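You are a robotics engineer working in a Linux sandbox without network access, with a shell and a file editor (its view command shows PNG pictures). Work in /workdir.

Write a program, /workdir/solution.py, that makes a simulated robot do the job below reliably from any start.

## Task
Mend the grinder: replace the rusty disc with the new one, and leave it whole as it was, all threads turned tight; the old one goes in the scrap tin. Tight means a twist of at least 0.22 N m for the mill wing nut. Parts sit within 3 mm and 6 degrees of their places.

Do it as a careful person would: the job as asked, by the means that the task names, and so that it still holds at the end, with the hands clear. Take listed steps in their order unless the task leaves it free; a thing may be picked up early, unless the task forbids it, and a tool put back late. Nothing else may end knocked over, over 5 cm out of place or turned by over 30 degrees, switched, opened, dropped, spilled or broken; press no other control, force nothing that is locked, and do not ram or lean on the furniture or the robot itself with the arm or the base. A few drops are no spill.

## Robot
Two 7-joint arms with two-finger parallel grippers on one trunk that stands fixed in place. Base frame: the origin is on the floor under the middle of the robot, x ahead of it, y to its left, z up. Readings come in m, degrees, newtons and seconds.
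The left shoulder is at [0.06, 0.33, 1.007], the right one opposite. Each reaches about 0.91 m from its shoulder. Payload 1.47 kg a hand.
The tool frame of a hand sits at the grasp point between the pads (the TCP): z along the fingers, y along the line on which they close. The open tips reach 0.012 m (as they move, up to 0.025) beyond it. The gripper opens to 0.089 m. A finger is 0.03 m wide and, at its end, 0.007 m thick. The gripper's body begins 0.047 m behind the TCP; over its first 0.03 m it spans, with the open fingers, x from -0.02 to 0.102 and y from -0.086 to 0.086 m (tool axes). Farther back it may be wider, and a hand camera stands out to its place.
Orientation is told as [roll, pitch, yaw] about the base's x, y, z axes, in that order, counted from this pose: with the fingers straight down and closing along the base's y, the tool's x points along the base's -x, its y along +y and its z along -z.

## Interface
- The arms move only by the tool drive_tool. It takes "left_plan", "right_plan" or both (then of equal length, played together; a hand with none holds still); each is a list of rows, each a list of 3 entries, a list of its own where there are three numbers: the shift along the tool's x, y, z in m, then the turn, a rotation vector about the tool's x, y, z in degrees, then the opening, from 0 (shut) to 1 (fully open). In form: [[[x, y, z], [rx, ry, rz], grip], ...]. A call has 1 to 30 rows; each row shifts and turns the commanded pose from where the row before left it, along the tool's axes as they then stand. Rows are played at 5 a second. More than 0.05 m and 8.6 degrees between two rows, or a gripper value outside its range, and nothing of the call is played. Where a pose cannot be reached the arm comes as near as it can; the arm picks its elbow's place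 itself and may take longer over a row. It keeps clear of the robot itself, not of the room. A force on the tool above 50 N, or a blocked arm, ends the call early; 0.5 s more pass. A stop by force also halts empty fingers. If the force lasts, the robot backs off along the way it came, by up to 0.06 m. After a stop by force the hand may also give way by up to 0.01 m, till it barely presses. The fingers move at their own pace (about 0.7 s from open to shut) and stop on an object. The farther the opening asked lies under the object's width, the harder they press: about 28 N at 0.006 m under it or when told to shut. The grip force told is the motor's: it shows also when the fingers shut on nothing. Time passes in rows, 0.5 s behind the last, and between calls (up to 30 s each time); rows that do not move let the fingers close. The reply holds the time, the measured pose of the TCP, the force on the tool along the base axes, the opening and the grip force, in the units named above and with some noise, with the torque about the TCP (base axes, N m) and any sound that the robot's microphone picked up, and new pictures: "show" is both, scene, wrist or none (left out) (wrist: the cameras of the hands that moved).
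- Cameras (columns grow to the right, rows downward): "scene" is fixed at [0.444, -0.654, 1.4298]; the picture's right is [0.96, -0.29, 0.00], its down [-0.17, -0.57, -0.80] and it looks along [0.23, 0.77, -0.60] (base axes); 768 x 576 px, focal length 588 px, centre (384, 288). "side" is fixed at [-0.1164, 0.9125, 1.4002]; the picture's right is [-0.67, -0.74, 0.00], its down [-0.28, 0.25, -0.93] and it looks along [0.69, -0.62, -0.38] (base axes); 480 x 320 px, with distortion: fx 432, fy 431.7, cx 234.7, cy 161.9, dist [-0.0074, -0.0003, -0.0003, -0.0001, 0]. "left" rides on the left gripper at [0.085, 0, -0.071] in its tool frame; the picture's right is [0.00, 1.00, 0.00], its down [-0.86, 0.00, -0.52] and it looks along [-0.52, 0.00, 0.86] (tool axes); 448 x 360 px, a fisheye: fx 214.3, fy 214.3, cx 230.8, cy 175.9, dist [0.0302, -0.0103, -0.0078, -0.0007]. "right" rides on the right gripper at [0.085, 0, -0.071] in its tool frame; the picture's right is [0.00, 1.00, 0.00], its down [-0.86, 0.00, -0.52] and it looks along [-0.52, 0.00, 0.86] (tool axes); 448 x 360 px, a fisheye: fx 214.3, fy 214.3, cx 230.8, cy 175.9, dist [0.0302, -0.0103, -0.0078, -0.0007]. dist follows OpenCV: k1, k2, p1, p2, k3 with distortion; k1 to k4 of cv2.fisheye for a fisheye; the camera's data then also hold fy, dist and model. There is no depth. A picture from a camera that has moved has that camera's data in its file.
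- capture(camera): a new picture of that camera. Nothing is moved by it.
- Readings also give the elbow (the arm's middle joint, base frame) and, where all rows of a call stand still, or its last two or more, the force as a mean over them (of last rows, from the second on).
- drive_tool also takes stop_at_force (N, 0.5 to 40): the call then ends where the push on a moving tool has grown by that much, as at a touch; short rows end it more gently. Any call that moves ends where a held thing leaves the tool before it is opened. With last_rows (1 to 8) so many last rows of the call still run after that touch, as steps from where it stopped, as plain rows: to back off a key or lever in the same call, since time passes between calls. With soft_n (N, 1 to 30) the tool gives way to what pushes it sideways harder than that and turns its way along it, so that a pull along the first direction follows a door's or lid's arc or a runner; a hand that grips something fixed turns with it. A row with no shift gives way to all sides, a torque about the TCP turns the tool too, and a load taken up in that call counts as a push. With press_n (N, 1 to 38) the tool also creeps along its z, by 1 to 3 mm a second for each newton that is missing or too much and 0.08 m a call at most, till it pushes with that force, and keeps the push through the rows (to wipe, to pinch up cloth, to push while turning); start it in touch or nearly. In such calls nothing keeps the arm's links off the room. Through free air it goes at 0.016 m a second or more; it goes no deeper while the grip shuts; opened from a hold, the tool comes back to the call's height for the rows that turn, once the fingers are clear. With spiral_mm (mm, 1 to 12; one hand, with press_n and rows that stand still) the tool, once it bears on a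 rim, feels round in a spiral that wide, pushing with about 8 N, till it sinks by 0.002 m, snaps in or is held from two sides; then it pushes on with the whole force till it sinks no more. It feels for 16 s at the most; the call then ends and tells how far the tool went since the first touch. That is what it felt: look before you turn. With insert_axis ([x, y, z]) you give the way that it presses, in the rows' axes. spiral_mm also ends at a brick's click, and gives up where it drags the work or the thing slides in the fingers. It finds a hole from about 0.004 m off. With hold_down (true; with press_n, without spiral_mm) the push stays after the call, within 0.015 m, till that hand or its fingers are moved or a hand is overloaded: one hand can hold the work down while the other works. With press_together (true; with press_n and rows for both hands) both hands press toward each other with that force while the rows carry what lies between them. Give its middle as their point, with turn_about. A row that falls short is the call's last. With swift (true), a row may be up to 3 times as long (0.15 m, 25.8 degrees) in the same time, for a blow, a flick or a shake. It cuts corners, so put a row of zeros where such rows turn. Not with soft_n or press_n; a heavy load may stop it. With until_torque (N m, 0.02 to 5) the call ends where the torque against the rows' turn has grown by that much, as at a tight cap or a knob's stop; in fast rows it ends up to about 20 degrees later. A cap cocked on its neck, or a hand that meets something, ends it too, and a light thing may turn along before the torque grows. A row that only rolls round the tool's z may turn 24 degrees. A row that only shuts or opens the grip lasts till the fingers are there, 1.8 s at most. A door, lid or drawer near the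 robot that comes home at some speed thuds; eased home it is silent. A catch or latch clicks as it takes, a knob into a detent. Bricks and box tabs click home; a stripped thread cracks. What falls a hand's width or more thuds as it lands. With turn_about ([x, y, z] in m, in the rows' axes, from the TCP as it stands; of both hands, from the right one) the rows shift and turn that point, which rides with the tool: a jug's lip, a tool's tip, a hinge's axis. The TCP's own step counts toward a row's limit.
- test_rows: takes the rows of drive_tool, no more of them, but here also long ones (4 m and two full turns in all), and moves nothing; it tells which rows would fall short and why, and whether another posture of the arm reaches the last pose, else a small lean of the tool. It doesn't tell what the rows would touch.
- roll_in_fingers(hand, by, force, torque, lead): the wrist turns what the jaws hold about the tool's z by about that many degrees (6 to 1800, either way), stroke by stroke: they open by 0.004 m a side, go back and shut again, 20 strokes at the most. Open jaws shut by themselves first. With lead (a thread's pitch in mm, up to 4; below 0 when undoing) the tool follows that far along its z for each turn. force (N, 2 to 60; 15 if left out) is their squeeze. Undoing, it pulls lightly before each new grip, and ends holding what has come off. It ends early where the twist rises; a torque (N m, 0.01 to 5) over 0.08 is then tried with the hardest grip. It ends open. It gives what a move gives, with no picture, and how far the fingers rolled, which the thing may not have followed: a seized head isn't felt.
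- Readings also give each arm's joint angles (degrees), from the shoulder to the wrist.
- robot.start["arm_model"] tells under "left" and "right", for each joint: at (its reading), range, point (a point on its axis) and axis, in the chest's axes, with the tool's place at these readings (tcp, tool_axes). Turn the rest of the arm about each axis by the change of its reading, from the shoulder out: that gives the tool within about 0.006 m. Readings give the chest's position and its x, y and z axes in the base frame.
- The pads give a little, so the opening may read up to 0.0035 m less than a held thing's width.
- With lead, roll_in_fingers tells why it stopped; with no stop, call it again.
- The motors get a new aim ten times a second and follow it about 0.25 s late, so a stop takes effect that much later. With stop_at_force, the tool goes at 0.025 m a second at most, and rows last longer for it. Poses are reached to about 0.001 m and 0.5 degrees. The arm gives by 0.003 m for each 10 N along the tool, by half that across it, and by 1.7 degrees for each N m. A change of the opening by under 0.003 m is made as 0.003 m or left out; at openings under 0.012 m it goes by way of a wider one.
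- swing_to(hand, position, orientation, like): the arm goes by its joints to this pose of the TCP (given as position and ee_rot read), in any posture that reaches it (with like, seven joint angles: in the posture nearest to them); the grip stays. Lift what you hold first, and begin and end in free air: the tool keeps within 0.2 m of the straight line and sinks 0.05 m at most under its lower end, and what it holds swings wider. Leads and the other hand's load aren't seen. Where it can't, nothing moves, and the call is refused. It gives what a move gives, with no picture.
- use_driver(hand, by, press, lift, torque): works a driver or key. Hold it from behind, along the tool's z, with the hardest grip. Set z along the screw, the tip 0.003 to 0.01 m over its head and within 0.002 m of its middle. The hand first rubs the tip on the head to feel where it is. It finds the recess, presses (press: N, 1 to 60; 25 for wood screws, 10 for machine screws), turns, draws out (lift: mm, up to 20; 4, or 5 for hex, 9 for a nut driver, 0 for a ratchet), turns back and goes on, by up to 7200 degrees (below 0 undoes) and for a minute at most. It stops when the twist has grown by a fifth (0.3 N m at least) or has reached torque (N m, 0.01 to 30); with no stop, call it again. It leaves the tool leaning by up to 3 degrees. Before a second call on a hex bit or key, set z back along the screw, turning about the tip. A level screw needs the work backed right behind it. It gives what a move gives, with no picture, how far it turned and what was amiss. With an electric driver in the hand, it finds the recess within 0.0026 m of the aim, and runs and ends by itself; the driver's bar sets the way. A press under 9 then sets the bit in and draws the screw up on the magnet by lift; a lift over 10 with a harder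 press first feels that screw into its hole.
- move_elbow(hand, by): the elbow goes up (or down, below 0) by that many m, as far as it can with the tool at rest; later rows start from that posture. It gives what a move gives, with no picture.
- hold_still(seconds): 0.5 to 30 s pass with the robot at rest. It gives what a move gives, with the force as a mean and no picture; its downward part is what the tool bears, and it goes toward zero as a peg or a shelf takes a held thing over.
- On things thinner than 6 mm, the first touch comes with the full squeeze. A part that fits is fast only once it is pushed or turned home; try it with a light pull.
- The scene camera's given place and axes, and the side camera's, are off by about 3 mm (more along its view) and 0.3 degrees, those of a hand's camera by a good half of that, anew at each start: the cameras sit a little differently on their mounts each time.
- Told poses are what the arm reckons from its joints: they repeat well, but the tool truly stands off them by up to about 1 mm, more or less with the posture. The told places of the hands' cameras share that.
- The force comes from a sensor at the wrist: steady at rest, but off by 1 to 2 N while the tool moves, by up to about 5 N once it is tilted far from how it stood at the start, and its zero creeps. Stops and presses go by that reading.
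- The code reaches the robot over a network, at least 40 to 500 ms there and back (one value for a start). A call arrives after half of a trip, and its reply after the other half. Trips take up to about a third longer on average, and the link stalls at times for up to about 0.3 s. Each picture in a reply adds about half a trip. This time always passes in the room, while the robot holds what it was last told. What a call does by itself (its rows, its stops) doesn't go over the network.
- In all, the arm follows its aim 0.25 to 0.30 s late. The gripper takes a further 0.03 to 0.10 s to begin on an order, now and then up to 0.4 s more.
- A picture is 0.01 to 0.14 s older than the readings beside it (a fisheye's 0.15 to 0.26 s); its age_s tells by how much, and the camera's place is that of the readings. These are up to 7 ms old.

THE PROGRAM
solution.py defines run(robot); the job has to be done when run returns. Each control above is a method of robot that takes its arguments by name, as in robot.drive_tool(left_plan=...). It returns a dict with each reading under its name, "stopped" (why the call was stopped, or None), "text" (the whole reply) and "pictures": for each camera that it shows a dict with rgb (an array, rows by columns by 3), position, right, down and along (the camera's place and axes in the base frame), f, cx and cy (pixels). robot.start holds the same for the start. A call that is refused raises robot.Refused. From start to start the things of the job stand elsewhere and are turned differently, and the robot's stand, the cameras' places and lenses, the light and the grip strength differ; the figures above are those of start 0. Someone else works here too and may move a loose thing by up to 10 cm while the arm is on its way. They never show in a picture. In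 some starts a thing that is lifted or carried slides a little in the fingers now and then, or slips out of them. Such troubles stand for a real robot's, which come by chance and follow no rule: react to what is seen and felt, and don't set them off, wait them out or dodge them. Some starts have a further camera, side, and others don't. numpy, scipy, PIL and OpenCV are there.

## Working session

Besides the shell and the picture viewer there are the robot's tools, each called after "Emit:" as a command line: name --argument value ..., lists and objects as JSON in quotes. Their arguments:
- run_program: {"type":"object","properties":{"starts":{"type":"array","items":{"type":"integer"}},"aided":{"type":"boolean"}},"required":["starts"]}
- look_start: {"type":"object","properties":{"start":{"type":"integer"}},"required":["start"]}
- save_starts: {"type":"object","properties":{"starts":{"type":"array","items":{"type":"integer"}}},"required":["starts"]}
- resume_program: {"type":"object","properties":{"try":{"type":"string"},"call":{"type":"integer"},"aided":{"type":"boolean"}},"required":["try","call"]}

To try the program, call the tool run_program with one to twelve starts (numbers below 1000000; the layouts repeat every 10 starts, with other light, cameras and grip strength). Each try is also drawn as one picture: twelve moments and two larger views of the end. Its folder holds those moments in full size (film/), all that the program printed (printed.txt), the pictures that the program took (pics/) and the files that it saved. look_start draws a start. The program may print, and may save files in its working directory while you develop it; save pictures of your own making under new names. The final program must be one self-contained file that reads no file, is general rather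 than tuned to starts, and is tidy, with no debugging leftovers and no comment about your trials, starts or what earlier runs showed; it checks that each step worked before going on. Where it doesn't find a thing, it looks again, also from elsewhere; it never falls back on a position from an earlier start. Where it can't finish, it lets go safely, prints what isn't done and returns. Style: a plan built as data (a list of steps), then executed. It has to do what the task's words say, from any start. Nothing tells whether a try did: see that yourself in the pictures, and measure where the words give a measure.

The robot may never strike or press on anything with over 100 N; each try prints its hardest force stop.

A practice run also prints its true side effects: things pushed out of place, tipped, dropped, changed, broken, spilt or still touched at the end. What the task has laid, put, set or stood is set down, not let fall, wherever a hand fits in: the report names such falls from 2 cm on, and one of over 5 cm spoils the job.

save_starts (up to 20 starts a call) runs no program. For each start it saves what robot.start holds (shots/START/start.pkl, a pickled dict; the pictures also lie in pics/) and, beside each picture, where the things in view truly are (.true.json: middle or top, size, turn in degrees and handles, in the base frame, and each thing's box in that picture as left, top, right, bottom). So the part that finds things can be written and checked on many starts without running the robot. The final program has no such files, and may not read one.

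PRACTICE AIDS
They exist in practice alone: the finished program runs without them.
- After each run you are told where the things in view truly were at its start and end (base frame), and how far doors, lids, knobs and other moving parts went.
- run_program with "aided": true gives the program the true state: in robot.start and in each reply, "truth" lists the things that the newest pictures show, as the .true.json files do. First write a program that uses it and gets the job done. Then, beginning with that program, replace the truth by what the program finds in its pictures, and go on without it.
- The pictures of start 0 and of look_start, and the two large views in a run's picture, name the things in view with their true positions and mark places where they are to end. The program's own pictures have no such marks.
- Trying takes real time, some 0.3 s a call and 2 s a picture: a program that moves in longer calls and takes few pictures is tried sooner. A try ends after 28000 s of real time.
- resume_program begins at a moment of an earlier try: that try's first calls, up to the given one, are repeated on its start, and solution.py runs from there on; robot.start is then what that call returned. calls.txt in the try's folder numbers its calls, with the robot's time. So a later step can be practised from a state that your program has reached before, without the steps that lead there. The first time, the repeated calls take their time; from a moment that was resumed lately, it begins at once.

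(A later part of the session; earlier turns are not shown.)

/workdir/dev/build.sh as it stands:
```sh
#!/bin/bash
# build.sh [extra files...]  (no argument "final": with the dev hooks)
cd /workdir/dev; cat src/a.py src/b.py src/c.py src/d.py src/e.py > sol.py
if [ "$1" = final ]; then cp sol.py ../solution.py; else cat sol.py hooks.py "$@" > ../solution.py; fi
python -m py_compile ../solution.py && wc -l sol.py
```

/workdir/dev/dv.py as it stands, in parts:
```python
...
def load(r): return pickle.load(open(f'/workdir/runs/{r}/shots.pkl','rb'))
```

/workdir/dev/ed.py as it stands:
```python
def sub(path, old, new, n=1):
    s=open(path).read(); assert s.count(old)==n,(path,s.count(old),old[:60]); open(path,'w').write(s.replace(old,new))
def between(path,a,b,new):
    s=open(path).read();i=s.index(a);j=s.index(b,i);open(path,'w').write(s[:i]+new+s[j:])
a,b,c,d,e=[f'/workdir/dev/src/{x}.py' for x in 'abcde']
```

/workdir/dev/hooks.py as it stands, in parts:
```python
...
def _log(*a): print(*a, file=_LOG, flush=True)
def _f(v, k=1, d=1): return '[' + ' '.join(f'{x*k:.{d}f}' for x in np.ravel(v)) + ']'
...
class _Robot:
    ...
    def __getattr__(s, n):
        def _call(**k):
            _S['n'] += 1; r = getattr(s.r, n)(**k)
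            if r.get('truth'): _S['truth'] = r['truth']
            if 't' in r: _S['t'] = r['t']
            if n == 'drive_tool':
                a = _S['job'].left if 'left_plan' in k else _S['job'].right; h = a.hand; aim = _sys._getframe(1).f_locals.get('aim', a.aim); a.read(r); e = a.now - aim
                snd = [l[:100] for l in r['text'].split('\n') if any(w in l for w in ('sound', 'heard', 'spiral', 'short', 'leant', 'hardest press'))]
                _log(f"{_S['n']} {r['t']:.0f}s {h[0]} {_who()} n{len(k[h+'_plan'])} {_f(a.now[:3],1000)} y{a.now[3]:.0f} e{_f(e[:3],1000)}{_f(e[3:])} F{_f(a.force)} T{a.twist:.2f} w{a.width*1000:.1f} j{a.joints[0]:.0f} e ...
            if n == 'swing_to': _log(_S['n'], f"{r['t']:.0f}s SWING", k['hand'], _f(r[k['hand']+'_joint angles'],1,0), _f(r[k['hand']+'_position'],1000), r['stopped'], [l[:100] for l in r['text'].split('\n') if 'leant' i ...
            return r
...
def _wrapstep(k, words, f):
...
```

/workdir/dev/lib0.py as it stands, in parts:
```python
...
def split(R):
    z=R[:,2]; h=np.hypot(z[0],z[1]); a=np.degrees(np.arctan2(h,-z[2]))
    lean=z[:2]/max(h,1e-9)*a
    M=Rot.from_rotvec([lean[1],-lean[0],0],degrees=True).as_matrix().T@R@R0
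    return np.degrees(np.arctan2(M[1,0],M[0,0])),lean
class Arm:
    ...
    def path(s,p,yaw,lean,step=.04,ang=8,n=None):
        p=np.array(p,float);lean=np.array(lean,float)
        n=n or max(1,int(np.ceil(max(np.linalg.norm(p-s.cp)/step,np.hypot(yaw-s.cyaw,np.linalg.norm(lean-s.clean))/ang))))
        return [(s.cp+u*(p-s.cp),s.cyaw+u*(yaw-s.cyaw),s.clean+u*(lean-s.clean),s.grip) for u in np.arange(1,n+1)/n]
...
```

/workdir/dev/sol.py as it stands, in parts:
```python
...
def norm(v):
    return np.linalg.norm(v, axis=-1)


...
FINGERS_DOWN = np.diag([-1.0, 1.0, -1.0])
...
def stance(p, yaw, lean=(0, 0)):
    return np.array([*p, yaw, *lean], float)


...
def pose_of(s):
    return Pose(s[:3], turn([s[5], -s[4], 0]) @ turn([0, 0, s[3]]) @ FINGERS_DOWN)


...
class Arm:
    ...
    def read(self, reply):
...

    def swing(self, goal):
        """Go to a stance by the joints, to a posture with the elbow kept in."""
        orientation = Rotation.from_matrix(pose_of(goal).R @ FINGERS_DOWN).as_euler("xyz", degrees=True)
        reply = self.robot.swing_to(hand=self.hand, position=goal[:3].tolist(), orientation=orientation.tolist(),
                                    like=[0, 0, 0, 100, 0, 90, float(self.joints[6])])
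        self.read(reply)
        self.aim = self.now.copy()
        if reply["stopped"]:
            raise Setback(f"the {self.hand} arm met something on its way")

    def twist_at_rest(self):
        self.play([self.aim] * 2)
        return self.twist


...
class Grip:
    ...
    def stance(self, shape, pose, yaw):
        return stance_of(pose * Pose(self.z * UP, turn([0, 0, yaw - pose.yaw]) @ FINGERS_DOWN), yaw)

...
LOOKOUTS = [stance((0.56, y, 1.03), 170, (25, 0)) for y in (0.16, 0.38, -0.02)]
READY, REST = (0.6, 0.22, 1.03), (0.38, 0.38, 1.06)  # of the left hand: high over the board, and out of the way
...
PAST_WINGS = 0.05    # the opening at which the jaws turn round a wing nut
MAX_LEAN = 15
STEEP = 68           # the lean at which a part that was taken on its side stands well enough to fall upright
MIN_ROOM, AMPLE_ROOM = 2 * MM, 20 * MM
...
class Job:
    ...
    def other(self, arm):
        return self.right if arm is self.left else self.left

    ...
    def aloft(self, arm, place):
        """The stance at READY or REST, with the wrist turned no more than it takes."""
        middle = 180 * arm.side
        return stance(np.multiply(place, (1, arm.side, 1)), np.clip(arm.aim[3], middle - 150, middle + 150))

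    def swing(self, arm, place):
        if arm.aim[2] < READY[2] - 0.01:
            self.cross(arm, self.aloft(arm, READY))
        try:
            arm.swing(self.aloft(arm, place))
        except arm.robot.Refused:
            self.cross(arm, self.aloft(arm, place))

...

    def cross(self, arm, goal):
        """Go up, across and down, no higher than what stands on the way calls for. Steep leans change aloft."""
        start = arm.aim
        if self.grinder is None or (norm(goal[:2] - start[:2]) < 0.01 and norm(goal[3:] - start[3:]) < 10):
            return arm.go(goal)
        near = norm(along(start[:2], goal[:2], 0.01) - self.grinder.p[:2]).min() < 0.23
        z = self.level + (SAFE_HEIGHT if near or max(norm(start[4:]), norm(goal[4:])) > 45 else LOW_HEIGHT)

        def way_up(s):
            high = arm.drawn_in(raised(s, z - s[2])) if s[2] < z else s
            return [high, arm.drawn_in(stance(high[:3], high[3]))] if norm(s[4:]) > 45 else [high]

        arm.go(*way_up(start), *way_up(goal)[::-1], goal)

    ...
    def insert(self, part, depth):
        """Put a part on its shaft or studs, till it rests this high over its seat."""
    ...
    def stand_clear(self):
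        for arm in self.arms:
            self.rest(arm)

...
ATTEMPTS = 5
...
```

Emit:
run_program --starts '[174,175,176,177,178,179,180,181,182,183,184,185]'

```text
start 174: the program ran to its end; ended at 791 s after 428 calls; force stops 0; side effects: none; picture: runs/062_start174/film.png
truly, at the start (base frame, m): spare corn grinder middle [0.701, 0.199, 0.801], turned -114.0 degrees; fixed grinding ring middle [0.718, 0.192, 0.804], turned -114.0 degrees; new disc middle [0.619, -0.052, 0.74], turned -179.0 degrees; brass thrust cup middle [0.718, 0.192, 0.838], turned -114.0 degrees; red mill yoke middle [0.718, 0.192, 0.865], turned -114.0 degrees; mill wing nut middle [0.744, 0.253, 0.867], turned -114.0 degrees; mill wing nut middle [0.691, 0.132, 0.867], turned -114.0 degrees; rusty disc middle [0.718, 0.192, 0.819], turned -114.0 degrees; scrap tin top [0.741, -0.302, 0.734], turned -90.0 degrees
truly, at the end (base frame, m): spare corn grinder middle [0.701, 0.2, 0.801], turned -114.0 degrees; fixed grinding ring middle [0.718, 0.192, 0.804], turned -114.0 degrees; new disc middle [0.717, 0.193, 0.819], turned -174.0 degrees; brass thrust cup middle [0.717, 0.193, 0.838], turned 147.0 degrees; red mill yoke middle [0.717, 0.193, 0.865], turned -113.0 degrees; mill wing nut middle [0.744, 0.253, 0.867], turned 40.0 degrees; mill wing nut middle [0.691, 0.132, 0.867], turned 44.0 degrees; rusty disc middle [0.735, -0.305, 0.744], turned -87.0 degrees; scrap tin top [0.741, -0.302, 0.734], turned -90.0 degrees
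The grinder is mended and the rusty disc lies in the scrap tin.

start 175: the program ran to its end; ended at 818 s after 408 calls; force stops 0; side effects: none; picture: runs/062_start175/film.png
truly, at the start (base frame, m): spare corn grinder middle [0.726, 0.387, 0.801], turned -76.0 degrees; fixed grinding ring middle [0.743, 0.392, 0.804], turned -76.0 degrees; new disc middle [0.584, 0.177, 0.74], turned -142.0 degrees; brass thrust cup middle [0.743, 0.392, 0.838], turned -76.0 degrees; red mill yoke middle [0.743, 0.392, 0.865], turned -76.0 degrees; mill wing nut middle [0.727, 0.456, 0.867], turned -76.0 degrees; mill wing nut middle [0.759, 0.328, 0.867], turned -76.0 degrees; rusty disc middle [0.743, 0.392, 0.819], turned -76.0 degrees; scrap tin top [0.712, 0.009, 0.734], turned -94.0 degrees
truly, at the end (base frame, m): spare corn grinder middle [0.713, 0.386, 0.801], turned -76.0 degrees; fixed grinding ring middle [0.73, 0.391, 0.804], turned -75.0 degrees; new disc middle [0.729, 0.391, 0.819], turned -136.0 degrees; brass thrust cup middle [0.729, 0.391, 0.838], turned -52.0 degrees; red mill yoke middle [0.729, 0.391, 0.865], turned -76.0 degrees; mill wing nut middle [0.714, 0.455, 0.867], turned -100.0 degrees; mill wing nut middle [0.746, 0.327, 0.867], turned -95.0 degrees; rusty disc middle [0.706, 0.011, 0.744], turned -116.0 degrees; scrap tin top [0.711, 0.009, 0.734], turned -94.0 degrees
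The grinder is mended and the rusty disc lies in the scrap tin.

start 176: the program ran to its end; ended at 894 s after 418 calls; force stops 0; side effects: none; picture: runs/062_start176/film.png
truly, at the start (base frame, m): spare corn grinder middle [0.704, 0.237, 0.801], turned -111.0 degrees; fixed grinding ring middle [0.72, 0.231, 0.804], turned -111.0 degrees; new disc middle [0.744, 0.036, 0.74], turned 157.0 degrees; brass thrust cup middle [0.72, 0.231, 0.838], turned -111.0 degrees; red mill yoke middle [0.72, 0.231, 0.865], turned -111.0 degrees; mill wing nut middle [0.744, 0.293, 0.867], turned -111.0 degrees; mill wing nut middle [0.696, 0.17, 0.867], turned -111.0 degrees; rusty disc middle [0.72, 0.231, 0.819], turned -111.0 degrees; scrap tin top [0.723, -0.183, 0.734], turned -89.0 degrees
truly, at the end (base frame, m): spare corn grinder middle [0.705, 0.237, 0.801], turned -112.0 degrees; fixed grinding ring middle [0.721, 0.231, 0.804], turned -111.0 degrees; new disc middle [0.72, 0.231, 0.819], turned -171.0 degrees; brass thrust cup middle [0.721, 0.23, 0.838], turned -21.0 degrees; red mill yoke middle [0.722, 0.231, 0.865], turned -111.0 degrees; mill wing nut middle [0.745, 0.292, 0.867], turned -140.0 degrees; mill wing nut middle [0.697, 0.17, 0.867], turned -137.0 degrees; rusty disc middle [0.721, -0.182, 0.744], turned -17.0 degrees; scrap tin top [0.723, -0.183, 0.734], turned -89.0 degrees
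The grinder is mended and the rusty disc lies in the scrap tin.

start 177: the program ran to its end; ended at 788 s after 445 calls; force stops 0; side effects: none; picture: runs/062_start177/film.png
truly, at the start (base frame, m): spare corn grinder middle [0.728, 0.316, 0.801], turned -113.0 degrees; fixed grinding ring middle [0.744, 0.31, 0.804], turned -113.0 degrees; new disc middle [0.612, -0.011, 0.74], turned 27.0 degrees; brass thrust cup middle [0.744, 0.31, 0.838], turned -113.0 degrees; red mill yoke middle [0.744, 0.31, 0.865], turned -113.0 degrees; mill wing nut middle [0.77, 0.37, 0.867], turned -113.0 degrees; mill wing nut middle [0.717, 0.249, 0.867], turned -113.0 degrees; rusty disc middle [0.744, 0.31, 0.819], turned -113.0 degrees; scrap tin top [0.767, -0.143, 0.734], turned -85.0 degrees
truly, at the end (base frame, m): spare corn grinder middle [0.724, 0.317, 0.801], turned -114.0 degrees; fixed grinding ring middle [0.74, 0.31, 0.804], turned -114.0 degrees; new disc middle [0.74, 0.309, 0.819], turned 67.0 degrees; brass thrust cup middle [0.739, 0.31, 0.838], turned -140.0 degrees; red mill yoke middle [0.74, 0.31, 0.865], turned -113.0 degrees; mill wing nut middle [0.766, 0.37, 0.867], turned 39.0 degrees; mill wing nut middle [0.713, 0.249, 0.867], turned -140.0 degrees; rusty disc middle [0.762, -0.143, 0.744], turned -135.0 degrees; scrap tin top [0.767, -0.143, 0.734], turned -85.0 degrees
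The grinder is mended and the rusty disc lies in the scrap tin.

start 178: the program ran to its end; ended at 858 s after 448 calls; force stops 0; side effects: none; picture: runs/062_start178/film.png
truly, at the start (base frame, m): spare corn grinder middle [0.707, 0.141, 0.801], turned -95.0 degrees; fixed grinding ring middle [0.725, 0.139, 0.804], turned -95.0 degrees; new disc middle [0.715, -0.042, 0.74], turned 176.0 degrees; brass thrust cup middle [0.725, 0.139, 0.838], turned -95.0 degrees; red mill yoke middle [0.725, 0.139, 0.865], turned -95.0 degrees; mill wing nut middle [0.731, 0.205, 0.867], turned -95.0 degrees; mill wing nut middle [0.719, 0.073, 0.867], turned -95.0 degrees; rusty disc middle [0.725, 0.139, 0.819], turned -95.0 degrees; scrap tin top [0.734, -0.172, 0.734], turned -92.0 degrees
truly, at the end (base frame, m): spare corn grinder middle [0.704, 0.142, 0.801], turned -95.0 degrees; fixed grinding ring middle [0.722, 0.14, 0.804], turned -95.0 degrees; new disc middle [0.722, 0.141, 0.819], turned -155.0 degrees; brass thrust cup middle [0.721, 0.141, 0.838], turned -81.0 degrees; red mill yoke middle [0.721, 0.14, 0.865], turned -95.0 degrees; mill wing nut middle [0.728, 0.206, 0.867], turned -118.0 degrees; mill wing nut middle [0.716, 0.074, 0.867], turned -115.0 degrees; rusty disc middle [0.729, -0.175, 0.744], turned -77.0 degrees; scrap tin top [0.734, -0.172, 0.734], turned -92.0 degrees
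The grinder is mended and the rusty disc lies in the scrap tin.

start 179: the program ran to its end; ended at 915 s after 441 calls; force stops 0; side effects: none; picture: runs/062_start179/film.png
truly, at the start (base frame, m): spare corn grinder middle [0.727, 0.278, 0.801], turned -68.0 degrees; fixed grinding ring middle [0.744, 0.285, 0.804], turned -68.0 degrees; new disc middle [0.576, 0.098, 0.74], turned 75.0 degrees; brass thrust cup middle [0.744, 0.285, 0.838], turned -68.0 degrees; red mill yoke middle [0.744, 0.285, 0.865], turned -68.0 degrees; mill wing nut middle [0.719, 0.346, 0.867], turned -68.0 degrees; mill wing nut middle [0.768, 0.223, 0.867], turned -68.0 degrees; rusty disc middle [0.744, 0.285, 0.819], turned -68.0 degrees; scrap tin top [0.711, -0.015, 0.734], turned -7.0 degrees; scrap tin middle [0.711, -0.015, 0.741], turned -7.0 degrees
truly, at the end (base frame, m): spare corn grinder middle [0.724, 0.278, 0.801], turned -69.0 degrees; fixed grinding ring middle [0.741, 0.285, 0.804], turned -69.0 degrees; new disc middle [0.74, 0.284, 0.819], turned 111.0 degrees; brass thrust cup middle [0.74, 0.284, 0.838], turned -26.0 degrees; red mill yoke middle [0.741, 0.284, 0.865], turned -68.0 degrees; mill wing nut middle [0.716, 0.346, 0.867], turned 89.0 degrees; mill wing nut middle [0.764, 0.223, 0.867], turned 86.0 degrees; rusty disc middle [0.705, -0.013, 0.744], turned -118.0 degrees; scrap tin top [0.711, -0.015, 0.734], turned -7.0 degrees
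The grinder is mended and the rusty disc lies in the scrap tin.

start 180: the program ran to its end; ended at 10 s after 7 calls; force stops 5, the hardest at 98 N; side effects: none; picture: runs/062_start180/film.png
truly, at the start (base frame, m): spare corn grinder middle [0.694, 0.257, 0.801], turned -51.0 degrees; fixed grinding ring middle [0.708, 0.268, 0.804], turned -51.0 degrees; new disc middle [0.628, 0.059, 0.74], turned 76.0 degrees; brass thrust cup middle [0.708, 0.268, 0.838], turned -51.0 degrees; red mill yoke middle [0.708, 0.268, 0.865], turned -51.0 degrees; mill wing nut middle [0.667, 0.319, 0.867], turned -51.0 degrees; mill wing nut middle [0.749, 0.216, 0.867], turned -51.0 degrees; rusty disc middle [0.708, 0.268, 0.819], turned -51.0 degrees; scrap tin top [0.72, -0.203, 0.734], turned -92.0 degrees; fridge door middle [0.413, 0.944, 0.933], turned to 0.0 degrees (shut 0.0, open 120.0)
truly, at the end (base frame, m): spare corn grinder middle [0.694, 0.257, 0.801], turned -51.0 degrees; fixed grinding ring middle [0.708, 0.268, 0.804], turned -51.0 degrees; new disc middle [0.628, 0.059, 0.74], turned 76.0 degrees; brass thrust cup middle [0.708, 0.268, 0.838], turned -51.0 degrees; red mill yoke middle [0.708, 0.268, 0.865], turned -51.0 degrees; mill wing nut middle [0.667, 0.319, 0.867], turned -51.0 degrees; mill wing nut middle [0.749, 0.216, 0.867], turned -51.0 degrees; rusty disc middle [0.708, 0.268, 0.819], turned -51.0 degrees; scrap tin top [0.72, -0.203, 0.734], turned -92.0 degrees
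truly, parts that move: fridge door turns from 0 (shut) to 120 (open) degrees: 0 at the start, 0 to 0 on the way, 0 at the end
find the grinder, the new disc and the scrap tin: the left arm met something on its way
find the grinder, the new disc and the scrap tin: the left arm met something on its way
find the grinder, the new disc and the scrap tin: the left arm met something on its way
find the grinder, the new disc and the scrap tin: the left arm met something on its way
find the grinder, the new disc and the scrap tin: the left arm met something on its way
Not done: find the grinder, the new disc and the scrap tin; measure the grinder; bring the grinder within reach; choose places for the parts; take off the first wing nut; take off the second wing nut; take off the yoke; take off the thrust cup; take off the rusty disc; put on the new disc; put on the thrust cup; put on the yoke; screw the first wing nut tight; screw the second wing nut tight; put the rusty disc in the scrap tin; slide the grinder back to its place; take the hands clear

start 181: the program ran to its end; ended at 876 s after 440 calls; force stops 0; side effects: none; picture: runs/062_start181/film.png
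truly, at the start (base frame, m): spare corn grinder middle [0.711, 0.262, 0.801], turned -85.0 degrees; fixed grinding ring middle [0.728, 0.264, 0.804], turned -85.0 degrees; new disc middle [0.671, 0.034, 0.74], turned -174.0 degrees; brass thrust cup middle [0.728, 0.264, 0.838], turned -85.0 degrees; red mill yoke middle [0.728, 0.264, 0.865], turned -85.0 degrees; mill wing nut middle [0.722, 0.329, 0.867], turned -85.0 degrees; mill wing nut middle [0.734, 0.198, 0.867], turned -85.0 degrees; rusty disc middle [0.728, 0.264, 0.819], turned -85.0 degrees; scrap tin top [0.682, -0.128, 0.734], turned 149.0 degrees; scrap tin middle [0.682, -0.128, 0.741], turned 149.0 degrees
truly, at the end (base frame, m): spare corn grinder middle [0.707, 0.261, 0.801], turned -85.0 degrees; fixed grinding ring middle [0.724, 0.263, 0.804], turned -83.0 degrees; new disc middle [0.724, 0.263, 0.819], turned -144.0 degrees; brass thrust cup middle [0.724, 0.263, 0.838], turned -137.0 degrees; red mill yoke middle [0.725, 0.263, 0.865], turned -85.0 degrees; mill wing nut middle [0.718, 0.328, 0.867], turned -107.0 degrees; mill wing nut middle [0.731, 0.197, 0.867], turned -109.0 degrees; rusty disc middle [0.682, -0.131, 0.744], turned 168.0 degrees; scrap tin top [0.682, -0.128, 0.734], turned 149.0 degrees
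put on the thrust cup: the thrust cup couldn't be brought over its seat
The grinder is mended and the rusty disc lies in the scrap tin.

start 182: the program ran to its end; ended at 979 s after 546 calls; force stops 0; side effects: none; picture: runs/062_start182/film.png
truly, at the start (base frame, m): spare corn grinder middle [0.702, 0.37, 0.801], turned -134.0 degrees; fixed grinding ring middle [0.715, 0.358, 0.804], turned -134.0 degrees; new disc middle [0.747, 0.114, 0.74], turned 61.0 degrees; brass thrust cup middle [0.715, 0.358, 0.838], turned -134.0 degrees; red mill yoke middle [0.715, 0.358, 0.865], turned -134.0 degrees; mill wing nut middle [0.76, 0.406, 0.867], turned -134.0 degrees; mill wing nut middle [0.669, 0.31, 0.867], turned -134.0 degrees; rusty disc middle [0.715, 0.358, 0.819], turned -134.0 degrees; scrap tin top [0.765, -0.104, 0.734], turned -89.0 degrees
truly, at the end (base frame, m): spare corn grinder middle [0.701, 0.376, 0.801], turned -132.0 degrees; fixed grinding ring middle [0.713, 0.364, 0.804], turned -129.0 degrees; new disc middle [0.713, 0.364, 0.819], turned 48.0 degrees; brass thrust cup middle [0.714, 0.365, 0.838], turned -166.0 degrees; red mill yoke middle [0.714, 0.365, 0.865], turned -132.0 degrees; mill wing nut middle [0.758, 0.413, 0.867], turned 22.0 degrees; mill wing nut middle [0.669, 0.315, 0.867], turned -158.0 degrees; rusty disc middle [0.763, -0.107, 0.744], turned 168.0 degrees; scrap tin top [0.765, -0.104, 0.734], turned -89.0 degrees
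put the rusty disc in the scrap tin: the rusty disc slipped out of the fingers
The grinder is mended and the rusty disc lies in the scrap tin.

start 183: the program ran to its end; ended at 821 s after 435 calls; force stops 0; side effects: none; picture: runs/062_start183/film.png
truly, at the start (base frame, m): spare corn grinder middle [0.723, 0.168, 0.801], turned -64.0 degrees; fixed grinding ring middle [0.738, 0.176, 0.804], turned -64.0 degrees; new disc middle [0.578, -0.026, 0.74], turned 106.0 degrees; brass thrust cup middle [0.738, 0.176, 0.838], turned -64.0 degrees; red mill yoke middle [0.738, 0.176, 0.865], turned -64.0 degrees; mill wing nut middle [0.709, 0.235, 0.867], turned -64.0 degrees; mill wing nut middle [0.768, 0.117, 0.867], turned -64.0 degrees; rusty disc middle [0.738, 0.176, 0.819], turned -64.0 degrees; scrap tin top [0.703, -0.248, 0.734], turned -92.0 degrees
truly, at the end (base frame, m): spare corn grinder middle [0.721, 0.169, 0.801], turned -65.0 degrees; fixed grinding ring middle [0.738, 0.177, 0.804], turned -67.0 degrees; new disc middle [0.738, 0.177, 0.819], turned 176.0 degrees; brass thrust cup middle [0.736, 0.177, 0.838], turned -13.0 degrees; red mill yoke middle [0.736, 0.177, 0.865], turned -64.0 degrees; mill wing nut middle [0.709, 0.236, 0.867], turned -90.0 degrees; mill wing nut middle [0.765, 0.117, 0.867], turned -91.0 degrees; rusty disc middle [0.701, -0.249, 0.744], turned -83.0 degrees; scrap tin top [0.703, -0.248, 0.734], turned -92.0 degrees
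The grinder is mended and the rusty disc lies in the scrap tin.

start 184: the program ran to its end; ended at 814 s after 424 calls; force stops 0; side effects: none; picture: runs/062_start184/film.png
truly, at the start (base frame, m): spare corn grinder middle [0.701, 0.199, 0.801], turned -114.0 degrees; fixed grinding ring middle [0.718, 0.192, 0.804], turned -114.0 degrees; new disc middle [0.619, -0.052, 0.74], turned -179.0 degrees; brass thrust cup middle [0.718, 0.192, 0.838], turned -114.0 degrees; red mill yoke middle [0.718, 0.192, 0.865], turned -114.0 degrees; mill wing nut middle [0.744, 0.253, 0.867], turned -114.0 degrees; mill wing nut middle [0.691, 0.132, 0.867], turned -114.0 degrees; rusty disc middle [0.718, 0.192, 0.819], turned -114.0 degrees; scrap tin top [0.741, -0.302, 0.734], turned -90.0 degrees
truly, at the end (base frame, m): spare corn grinder middle [0.701, 0.2, 0.801], turned -113.0 degrees; fixed grinding ring middle [0.717, 0.193, 0.804], turned -113.0 degrees; new disc middle [0.716, 0.193, 0.819], turned -173.0 degrees; brass thrust cup middle [0.716, 0.194, 0.838], turned -138.0 degrees; red mill yoke middle [0.718, 0.194, 0.865], turned -113.0 degrees; mill wing nut middle [0.743, 0.254, 0.867], turned 45.0 degrees; mill wing nut middle [0.691, 0.132, 0.867], turned 48.0 degrees; rusty disc middle [0.738, -0.303, 0.744], turned -88.0 degrees; scrap tin top [0.741, -0.302, 0.734], turned -90.0 degrees
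The grinder is mended and the rusty disc lies in the scrap tin.

start 185: the program ran to its end; ended at 801 s after 414 calls; force stops 0; side effects: none; picture: runs/062_start185/film.png
truly, at the start (base frame, m): spare corn grinder middle [0.726, 0.387, 0.801], turned -76.0 degrees; fixed grinding ring middle [0.743, 0.392, 0.804], turned -76.0 degrees; new disc middle [0.584, 0.177, 0.74], turned -142.0 degrees; brass thrust cup middle [0.743, 0.392, 0.838], turned -76.0 degrees; red mill yoke middle [0.743, 0.392, 0.865], turned -76.0 degrees; mill wing nut middle [0.727, 0.456, 0.867], turned -76.0 degrees; mill wing nut middle [0.759, 0.328, 0.867], turned -76.0 degrees; rusty disc middle [0.743, 0.392, 0.819], turned -76.0 degrees; scrap tin top [0.712, 0.009, 0.734], turned -94.0 degrees
truly, at the end (base frame, m): spare corn grinder middle [0.716, 0.387, 0.801], turned -76.0 degrees; fixed grinding ring middle [0.733, 0.391, 0.804], turned -76.0 degrees; new disc middle [0.733, 0.391, 0.819], turned -136.0 degrees; brass thrust cup middle [0.732, 0.391, 0.838], turned -62.0 degrees; red mill yoke middle [0.733, 0.391, 0.865], turned -76.0 degrees; mill wing nut middle [0.717, 0.455, 0.867], turned -97.0 degrees; mill wing nut middle [0.749, 0.327, 0.867], turned -97.0 degrees; rusty disc middle [0.706, 0.011, 0.744], turned -116.0 degrees; scrap tin top [0.711, 0.009, 0.734], turned -94.0 degrees
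The grinder is mended and the rusty disc lies in the scrap tin.
```

```bash
cd /workdir/runs/062_start180; cat calls.txt; ls . film pics; cat printed.txt | head -3
```

```text
1 1.4 s swing_to
2 2.9 s swing_to
3 4.1 s swing_to
4 5.2 s swing_to
5 6.4 s swing_to
6 7.5 s swing_to
7 9.6 s swing_to
.:
calls.txt
film
film.png
pics
printed.txt
solution.py

film:
00_0s.png
01_0s.png
02_0s.png
03_5s.png
04_5s.png
05_5s.png
06_5s.png
07_5s.png
08_5s.png
09_10s.png
10_10s.png
11_10s.png

pics:
000_left.json
000_left.png
000_right.json
000_right.png
000_scene.json
000_scene.png
000_side.json
000_side.png
find the grinder, the new disc and the scrap tin: the left arm met something on its way
find the grinder, the new disc and the scrap tin: the left arm met something on its way
find the grinder, the new disc and the scrap tin: the left arm met something on its way
```

View /workdir/runs/062_start180/film.png

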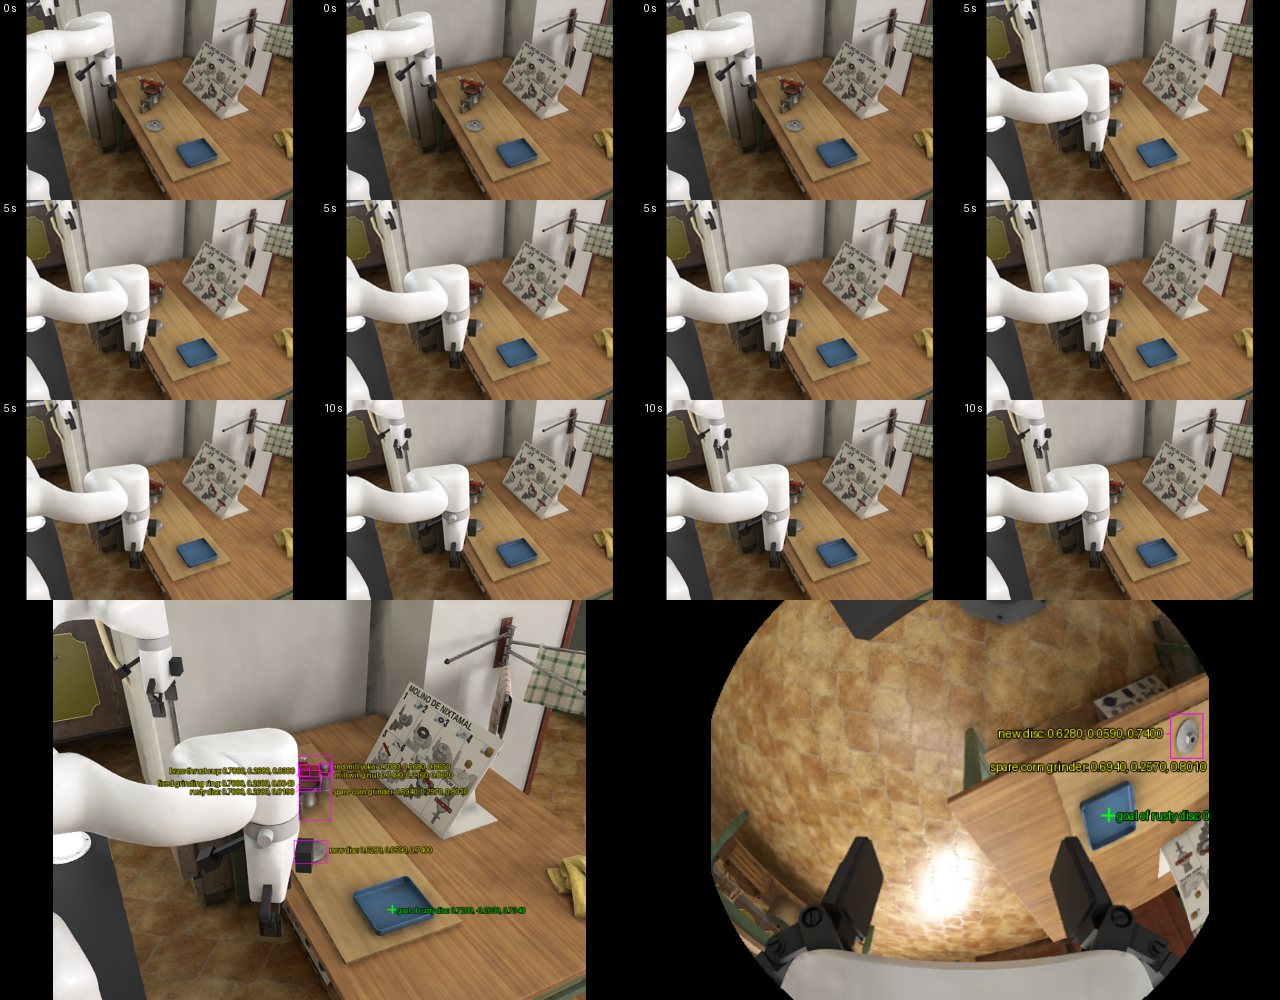

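Emit:
save_starts --starts '[180]'

```text
shots/180: start.pkl, pics/000_scene.true.json, pics/000_right.true.json, pics/000_left.true.json, pics/000_side.true.json
```

```bash
cd /workdir; cat > dev/kin.py <<'EOF'
import pickle,numpy as np,glob
from scipy.spatial.transform import Rotation as Ro
np.set_printoptions(precision=3,suppress=True,linewidth=200)
def fk(m,q,chest=np.array([0,0,1.007])):
    P=np.array(m['point']+[m['tcp']]);A=np.array(m['axis']);R=np.array(m['tool_axes']).T
    for i in range(7):
        r=Ro.from_rotvec(A[i]*(q[i]-m['at'][i]),degrees=True).as_matrix()
        P[i+1:]=(P[i+1:]-P[i])@r.T+P[i];A[i+1:]=A[i+1:]@r.T;R=r@R
    return P+chest,R
if __name__=='__main__':
    for f in sorted(glob.glob('/workdir/shots/*/start.pkl'),key=lambda f:int(f.split('/')[-2])):
        s=pickle.load(open(f,'rb'));print(f.split('/')[-2],np.array(s['left_position']),np.round(s['left_joint angles']),'el',np.array(s['left_elbow']),'|',np.array(s['right_position']),np.round(s['right_joint angles']))
EOF
python dev/kin.py | awk 'NR<=11 || /^180/'; python dev/kin.py | wc -l; python - <<'EOF'
import sys;sys.path.insert(0,'/workdir/dev')
from kin import *
s=pickle.load(open('/workdir/shots/180/start.pkl','rb'));m=s['arm_model']['left'];q0=np.array(m['at'])
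for q1 in ([11,14,0,88,0,77,-138],):
    for t in np.linspace(0,1,11):
        P,R=fk(m,q0+(np.array(q1)-q0)*t);print(round(t,1),'elbow',P[3],'wrist',P[4],'tcp',P[7],'z',R[:,2],'cam',P[7]+R@[.085,0,-.071])
EOF
cat shots/180/pics/000_scene.true.json | python -c "import json,sys;d=json.load(sys.stdin);[print(t) for t in (d if isinstance(d,list) else d.get('things',d)) if 'fridge' in str(t)]"; grep -h "fridge" shots/*/pics/*.true.json | sort | uniq | head -3 | cut -c1-300
```

```text
0 [0.361 0.289 1.141] [  67.  -43.  -34.  115.  -23.  102. -144.] el [0.022 0.497 1.25 ] | [ 0.384 -0.08   1.123] [  39.  -12.   -1.  104.   -0.   88. -142.]
1 [0.39  0.249 1.075] [  74.  -41.  -42.  123.  -26.   89. -140.] el [0.048 0.495 1.254] | [ 0.386 -0.068  1.085] [  38.  -12.    0.  110.    0.   82. -141.]
2 [0.351 0.301 1.119] [  56.  -44.  -30.  122.  -20.   97. -149.] el [-0.013  0.486  1.25 ] | [0.463 0.011 1.095] [  32.   10.   10.   83.   -2.   86. -138.]
3 [0.349 0.177 1.14 ] [  64.  -31.  -24.  114.  -12.   95. -138.] el [0.031 0.438 1.283] | [ 0.369 -0.131  1.111] [  58.  -22.  -20.  114.   -7.   87. -140.]
4 [0.251 0.554 1.068] [-47. -36.  -2. 132.  -1.  84. 132.] el [-0.03   0.234  1.274] | [ 0.38  -0.096  1.103] [  53.  -16.  -14.  111.   -4.   85. -140.]
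5 [0.493 0.431 1.091] [-79. -14.  58. 103.  12.  84. 157.] el [0.096 0.281 1.298] | [ 0.391 -0.022  1.157] [  38.   -2.    4.   88.    0.   94. -137.]
6 [0.297 0.653 1.133] [-40. -14. -12. 104.  -3.  90. 129.] el [0.037 0.325 1.304] | [ 0.384 -0.075  1.151] [  38.  -11.    1.   98.    0.   93. -142.]
7 [0.324 0.219 1.157] [  78.  -43.  -30.  114.  -21.  104. -130.] el [0.052 0.5   1.251] | [ 0.462 -0.022  1.135] [  25.    8.   14.   80.   -2.   92. -141.]
8 [0.389 0.251 1.105] [  84.  -45.  -44.  117.  -30.   98. -134.] el [0.077 0.515 1.24 ] | [ 0.423 -0.186  1.069] [  83.  -28.  -48.  117.  -21.   84. -139.]
9 [0.367 0.282 1.096] [  74.  -49.  -39.  123.  -29.   98. -138.] el [0.039 0.525 1.231] | [ 0.39  -0.031  1.089] [  38.   -6.    4.  104.    0.   82. -138.]
10 [0.385 0.258 1.057] [  51.  -34.  -29.  128.  -16.   82. -152.] el [0.001 0.442 1.276] | [ 0.382 -0.084  1.126] [  44.  -13.   -5.  104.   -1.   89. -142.]
180 [0.284 0.662 1.138] [-56. -14.  -0. 103.  -0.  90. 124.] el [0.05  0.316 1.304] | [ 0.384 -0.079  1.105] [  42.  -13.   -4.  108.   -1.   85. -141.]
22
0.0 elbow [0.05  0.316 1.304] wrist [0.242 0.599 1.384] tcp [0.284 0.662 1.138] z [-0.     0.001 -1.   ] cam [0.199 0.662 1.209]
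0.1 elbow [0.058 0.328 1.305] wrist [0.282 0.588 1.378] tcp [0.332 0.646 1.131] z [ 0.001  0.002 -1.   ] cam [0.261 0.692 1.202]
0.2 elbow [0.068 0.338 1.304] wrist [0.322 0.571 1.37 ] tcp [0.379 0.623 1.123] z [ 0.002  0.003 -1.   ] cam [0.344 0.7   1.195]
0.3 elbow [0.081 0.345 1.304] wrist [0.361 0.548 1.361] tcp [0.424 0.593 1.115] z [ 0.004  0.004 -1.   ] cam [0.437 0.677 1.186]
0.4 elbow [0.095 0.349 1.302] wrist [0.398 0.519 1.352] tcp [0.466 0.556 1.106] z [ 0.006  0.004 -1.   ] cam [0.522 0.62  1.178]
0.5 elbow [0.11  0.351 1.3  ] wrist [0.432 0.484 1.342] tcp [0.504 0.514 1.096] z [ 0.008  0.004 -1.   ] cam [0.585 0.536 1.168]
0.6 elbow [0.125 0.348 1.297] wrist [0.461 0.443 1.332] tcp [0.537 0.465 1.086] z [ 0.01   0.003 -1.   ] cam [0.617 0.439 1.158]
0.7 elbow [0.141 0.343 1.293] wrist [0.486 0.398 1.321] tcp [0.564 0.411 1.075] z [ 0.012  0.002 -1.   ] cam [0.618 0.345 1.147]
0.8 elbow [0.155 0.334 1.289] wrist [0.505 0.349 1.309] tcp [0.585 0.352 1.063] z [ 0.014  0.001 -1.   ] cam [0.594 0.267 1.134]
0.9 elbow [0.168 0.322 1.284] wrist [0.518 0.296 1.296] tcp [0.598 0.29  1.051] z [ 0.016 -0.001 -1.   ] cam [0.559 0.213 1.121]
1.0 elbow [0.18  0.307 1.279] wrist [0.524 0.24  1.283] tcp [0.603 0.225 1.038] z [ 0.017 -0.003 -1.   ] cam [0.529 0.181 1.108]
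{'name': 'fridge door', 'centre': [0.413, 0.944, 0.933], 'handles': [[0.313, 1.151, 1.1]], 'moves': 'turns', 'axis': [0.0, 0.0, 1.0], 'pivot': [0.412, 0.702, 0.0], 'now': 0.0, 'shut_open': [0.0, 120.0], 'box': [78, 0, 213, 403]}
{"time_s": 0.0, "things": [{"name": "spare corn grinder", "centre": [0.694, 0.257, 0.801], "size": [0.158, 0.229, 0.142], "yaw": -51.0, "tilt": 0, "foot_top_z": [0.73, 0.872], "box": [209, 152, 247, 193]}, {"name": "fixed grinding ring", "centre": [0.708, 0.268, 0.804], "size": [0.088, 0.088, 0.009]
{"time_s": 0.0, "things": [{"name": "spare corn grinder", "centre": [0.694, 0.257, 0.801], "size": [0.158, 0.229, 0.142], "yaw": -51.0, "tilt": 0, "foot_top_z": [0.73, 0.872], "box": [323, 185, 389, 251]}, {"name": "fixed grinding ring", "centre": [0.708, 0.268, 0.804], "size": [0.088, 0.088, 0.009]
{"time_s": 0.0, "things": [{"name": "spare corn grinder", "centre": [0.694, 0.257, 0.801], "size": [0.158, 0.229, 0.142], "yaw": -51.0, "tilt": 0, "foot_top_z": [0.73, 0.872], "box": [325, 222, 400, 328]}, {"name": "fixed grinding ring", "centre": [0.708, 0.268, 0.804], "size": [0.088, 0.088, 0.009]
```

View /workdir/runs/062_start180/pics/000_scene.png

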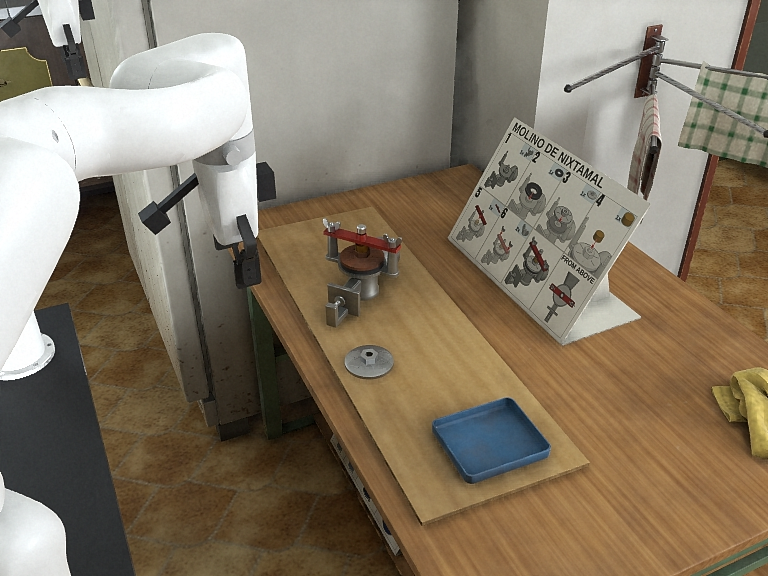

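View /workdir/runs/062_start180/pics/000_left.png

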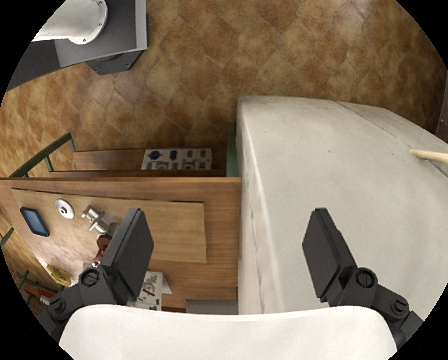

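```bash
cd /workdir/dev; cat > p25.py <<'EOF'
from ed import *
between(e,'    def swing(self, arm, place):','    def cross(self','''    def swing(self, arm, start, end):
        """A swing bulges out, so it is made only between READY and REST. Where it fails, the way is straight."""
        start, end = self.aloft(arm, start), self.aloft(arm, end)
        if norm(arm.aim[:3] - start[:3]) > 0.08:
            self.cross(arm, start)
        if not arm.swing(end):
            self.cross(arm, end)

    def rest(self, arm):
        goal = self.aloft(arm, REST)
        if arm.aim[0] > REACHED_OUT:
            self.swing(arm, READY, REST)
        elif norm(arm.aim[:3] - goal[:3]) > 0.02:
            self.cross(arm, goal)

    def travel(self, arm, goal):
        """Go to a stance over the table, with the other arm out of the way and the elbow kept in."""
        self.rest(self.other(arm))
        if arm.folded:
            self.swing(arm, READY if arm.aim[0] > REACHED_OUT else REST, READY)
        self.cross(arm, goal)

''')
between(d,'    def swing(self, goal):','    def twist_at_rest','''    def swing(self, goal):
        """Go to a stance by the joints, to a posture with the elbow kept in. Tells whether the arm got there."""
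        orientation = Rotation.from_matrix(pose_of(goal).R @ FINGERS_DOWN).as_euler("xyz", degrees=True)
        try:
            reply = self.robot.swing_to(hand=self.hand, position=goal[:3].tolist(), orientation=orientation.tolist(),
                                        like=[0, 0, 0, 100, 0, 90, float(self.joints[6])])
        except self.robot.Refused:
            return False
        self.read(reply)
        self.aim = self.now.copy()
        return not reply["stopped"]

''')
sub(e,'''MAX_LEAN = 15
''','''REACHED_OUT = 0.52   # ahead of this, a hand is over the table
MAX_LEAN = 15
''')
EOF
python p25.py; awk 'length>120' src/*.py
python - <<'EOF'
s=open('/workdir/dev/hooks.py').read()
old="            _S['n'] += 1; r = getattr(s.r, n)(**k)\n"
new="""            _S['n'] += 1
            if n == 'swing_to': _log('   from', _f(getattr(_S['job'], k['hand']).joints,1,0))
            try: r = getattr(s.r, n)(**k)
            except s.Refused as x: _log('REFUSED', n, str(x)[:200]); raise
"""
assert old in s; open('/workdir/dev/hooks.py','w').write(s.replace(old,new))
EOF
cat > x_open.py <<'EOF'

def _open(job):
    L, R = job.left, job.right
    job.travel(L, LOOKOUTS[0]); job.travel(L, stance((0.7, 0.2, 0.96), 170))
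    job.travel(R, stance((0.7, -0.1, 0.96), -150)); job.travel(L, stance((0.68, 0.1, 0.96), 90)); job.stand_clear()
PLAN = [('open', _wrapstep(0, 'open', _open))]; ATTEMPTS = 1
EOF
./build.sh x_open.py
```

```text
1799 sol.py
```

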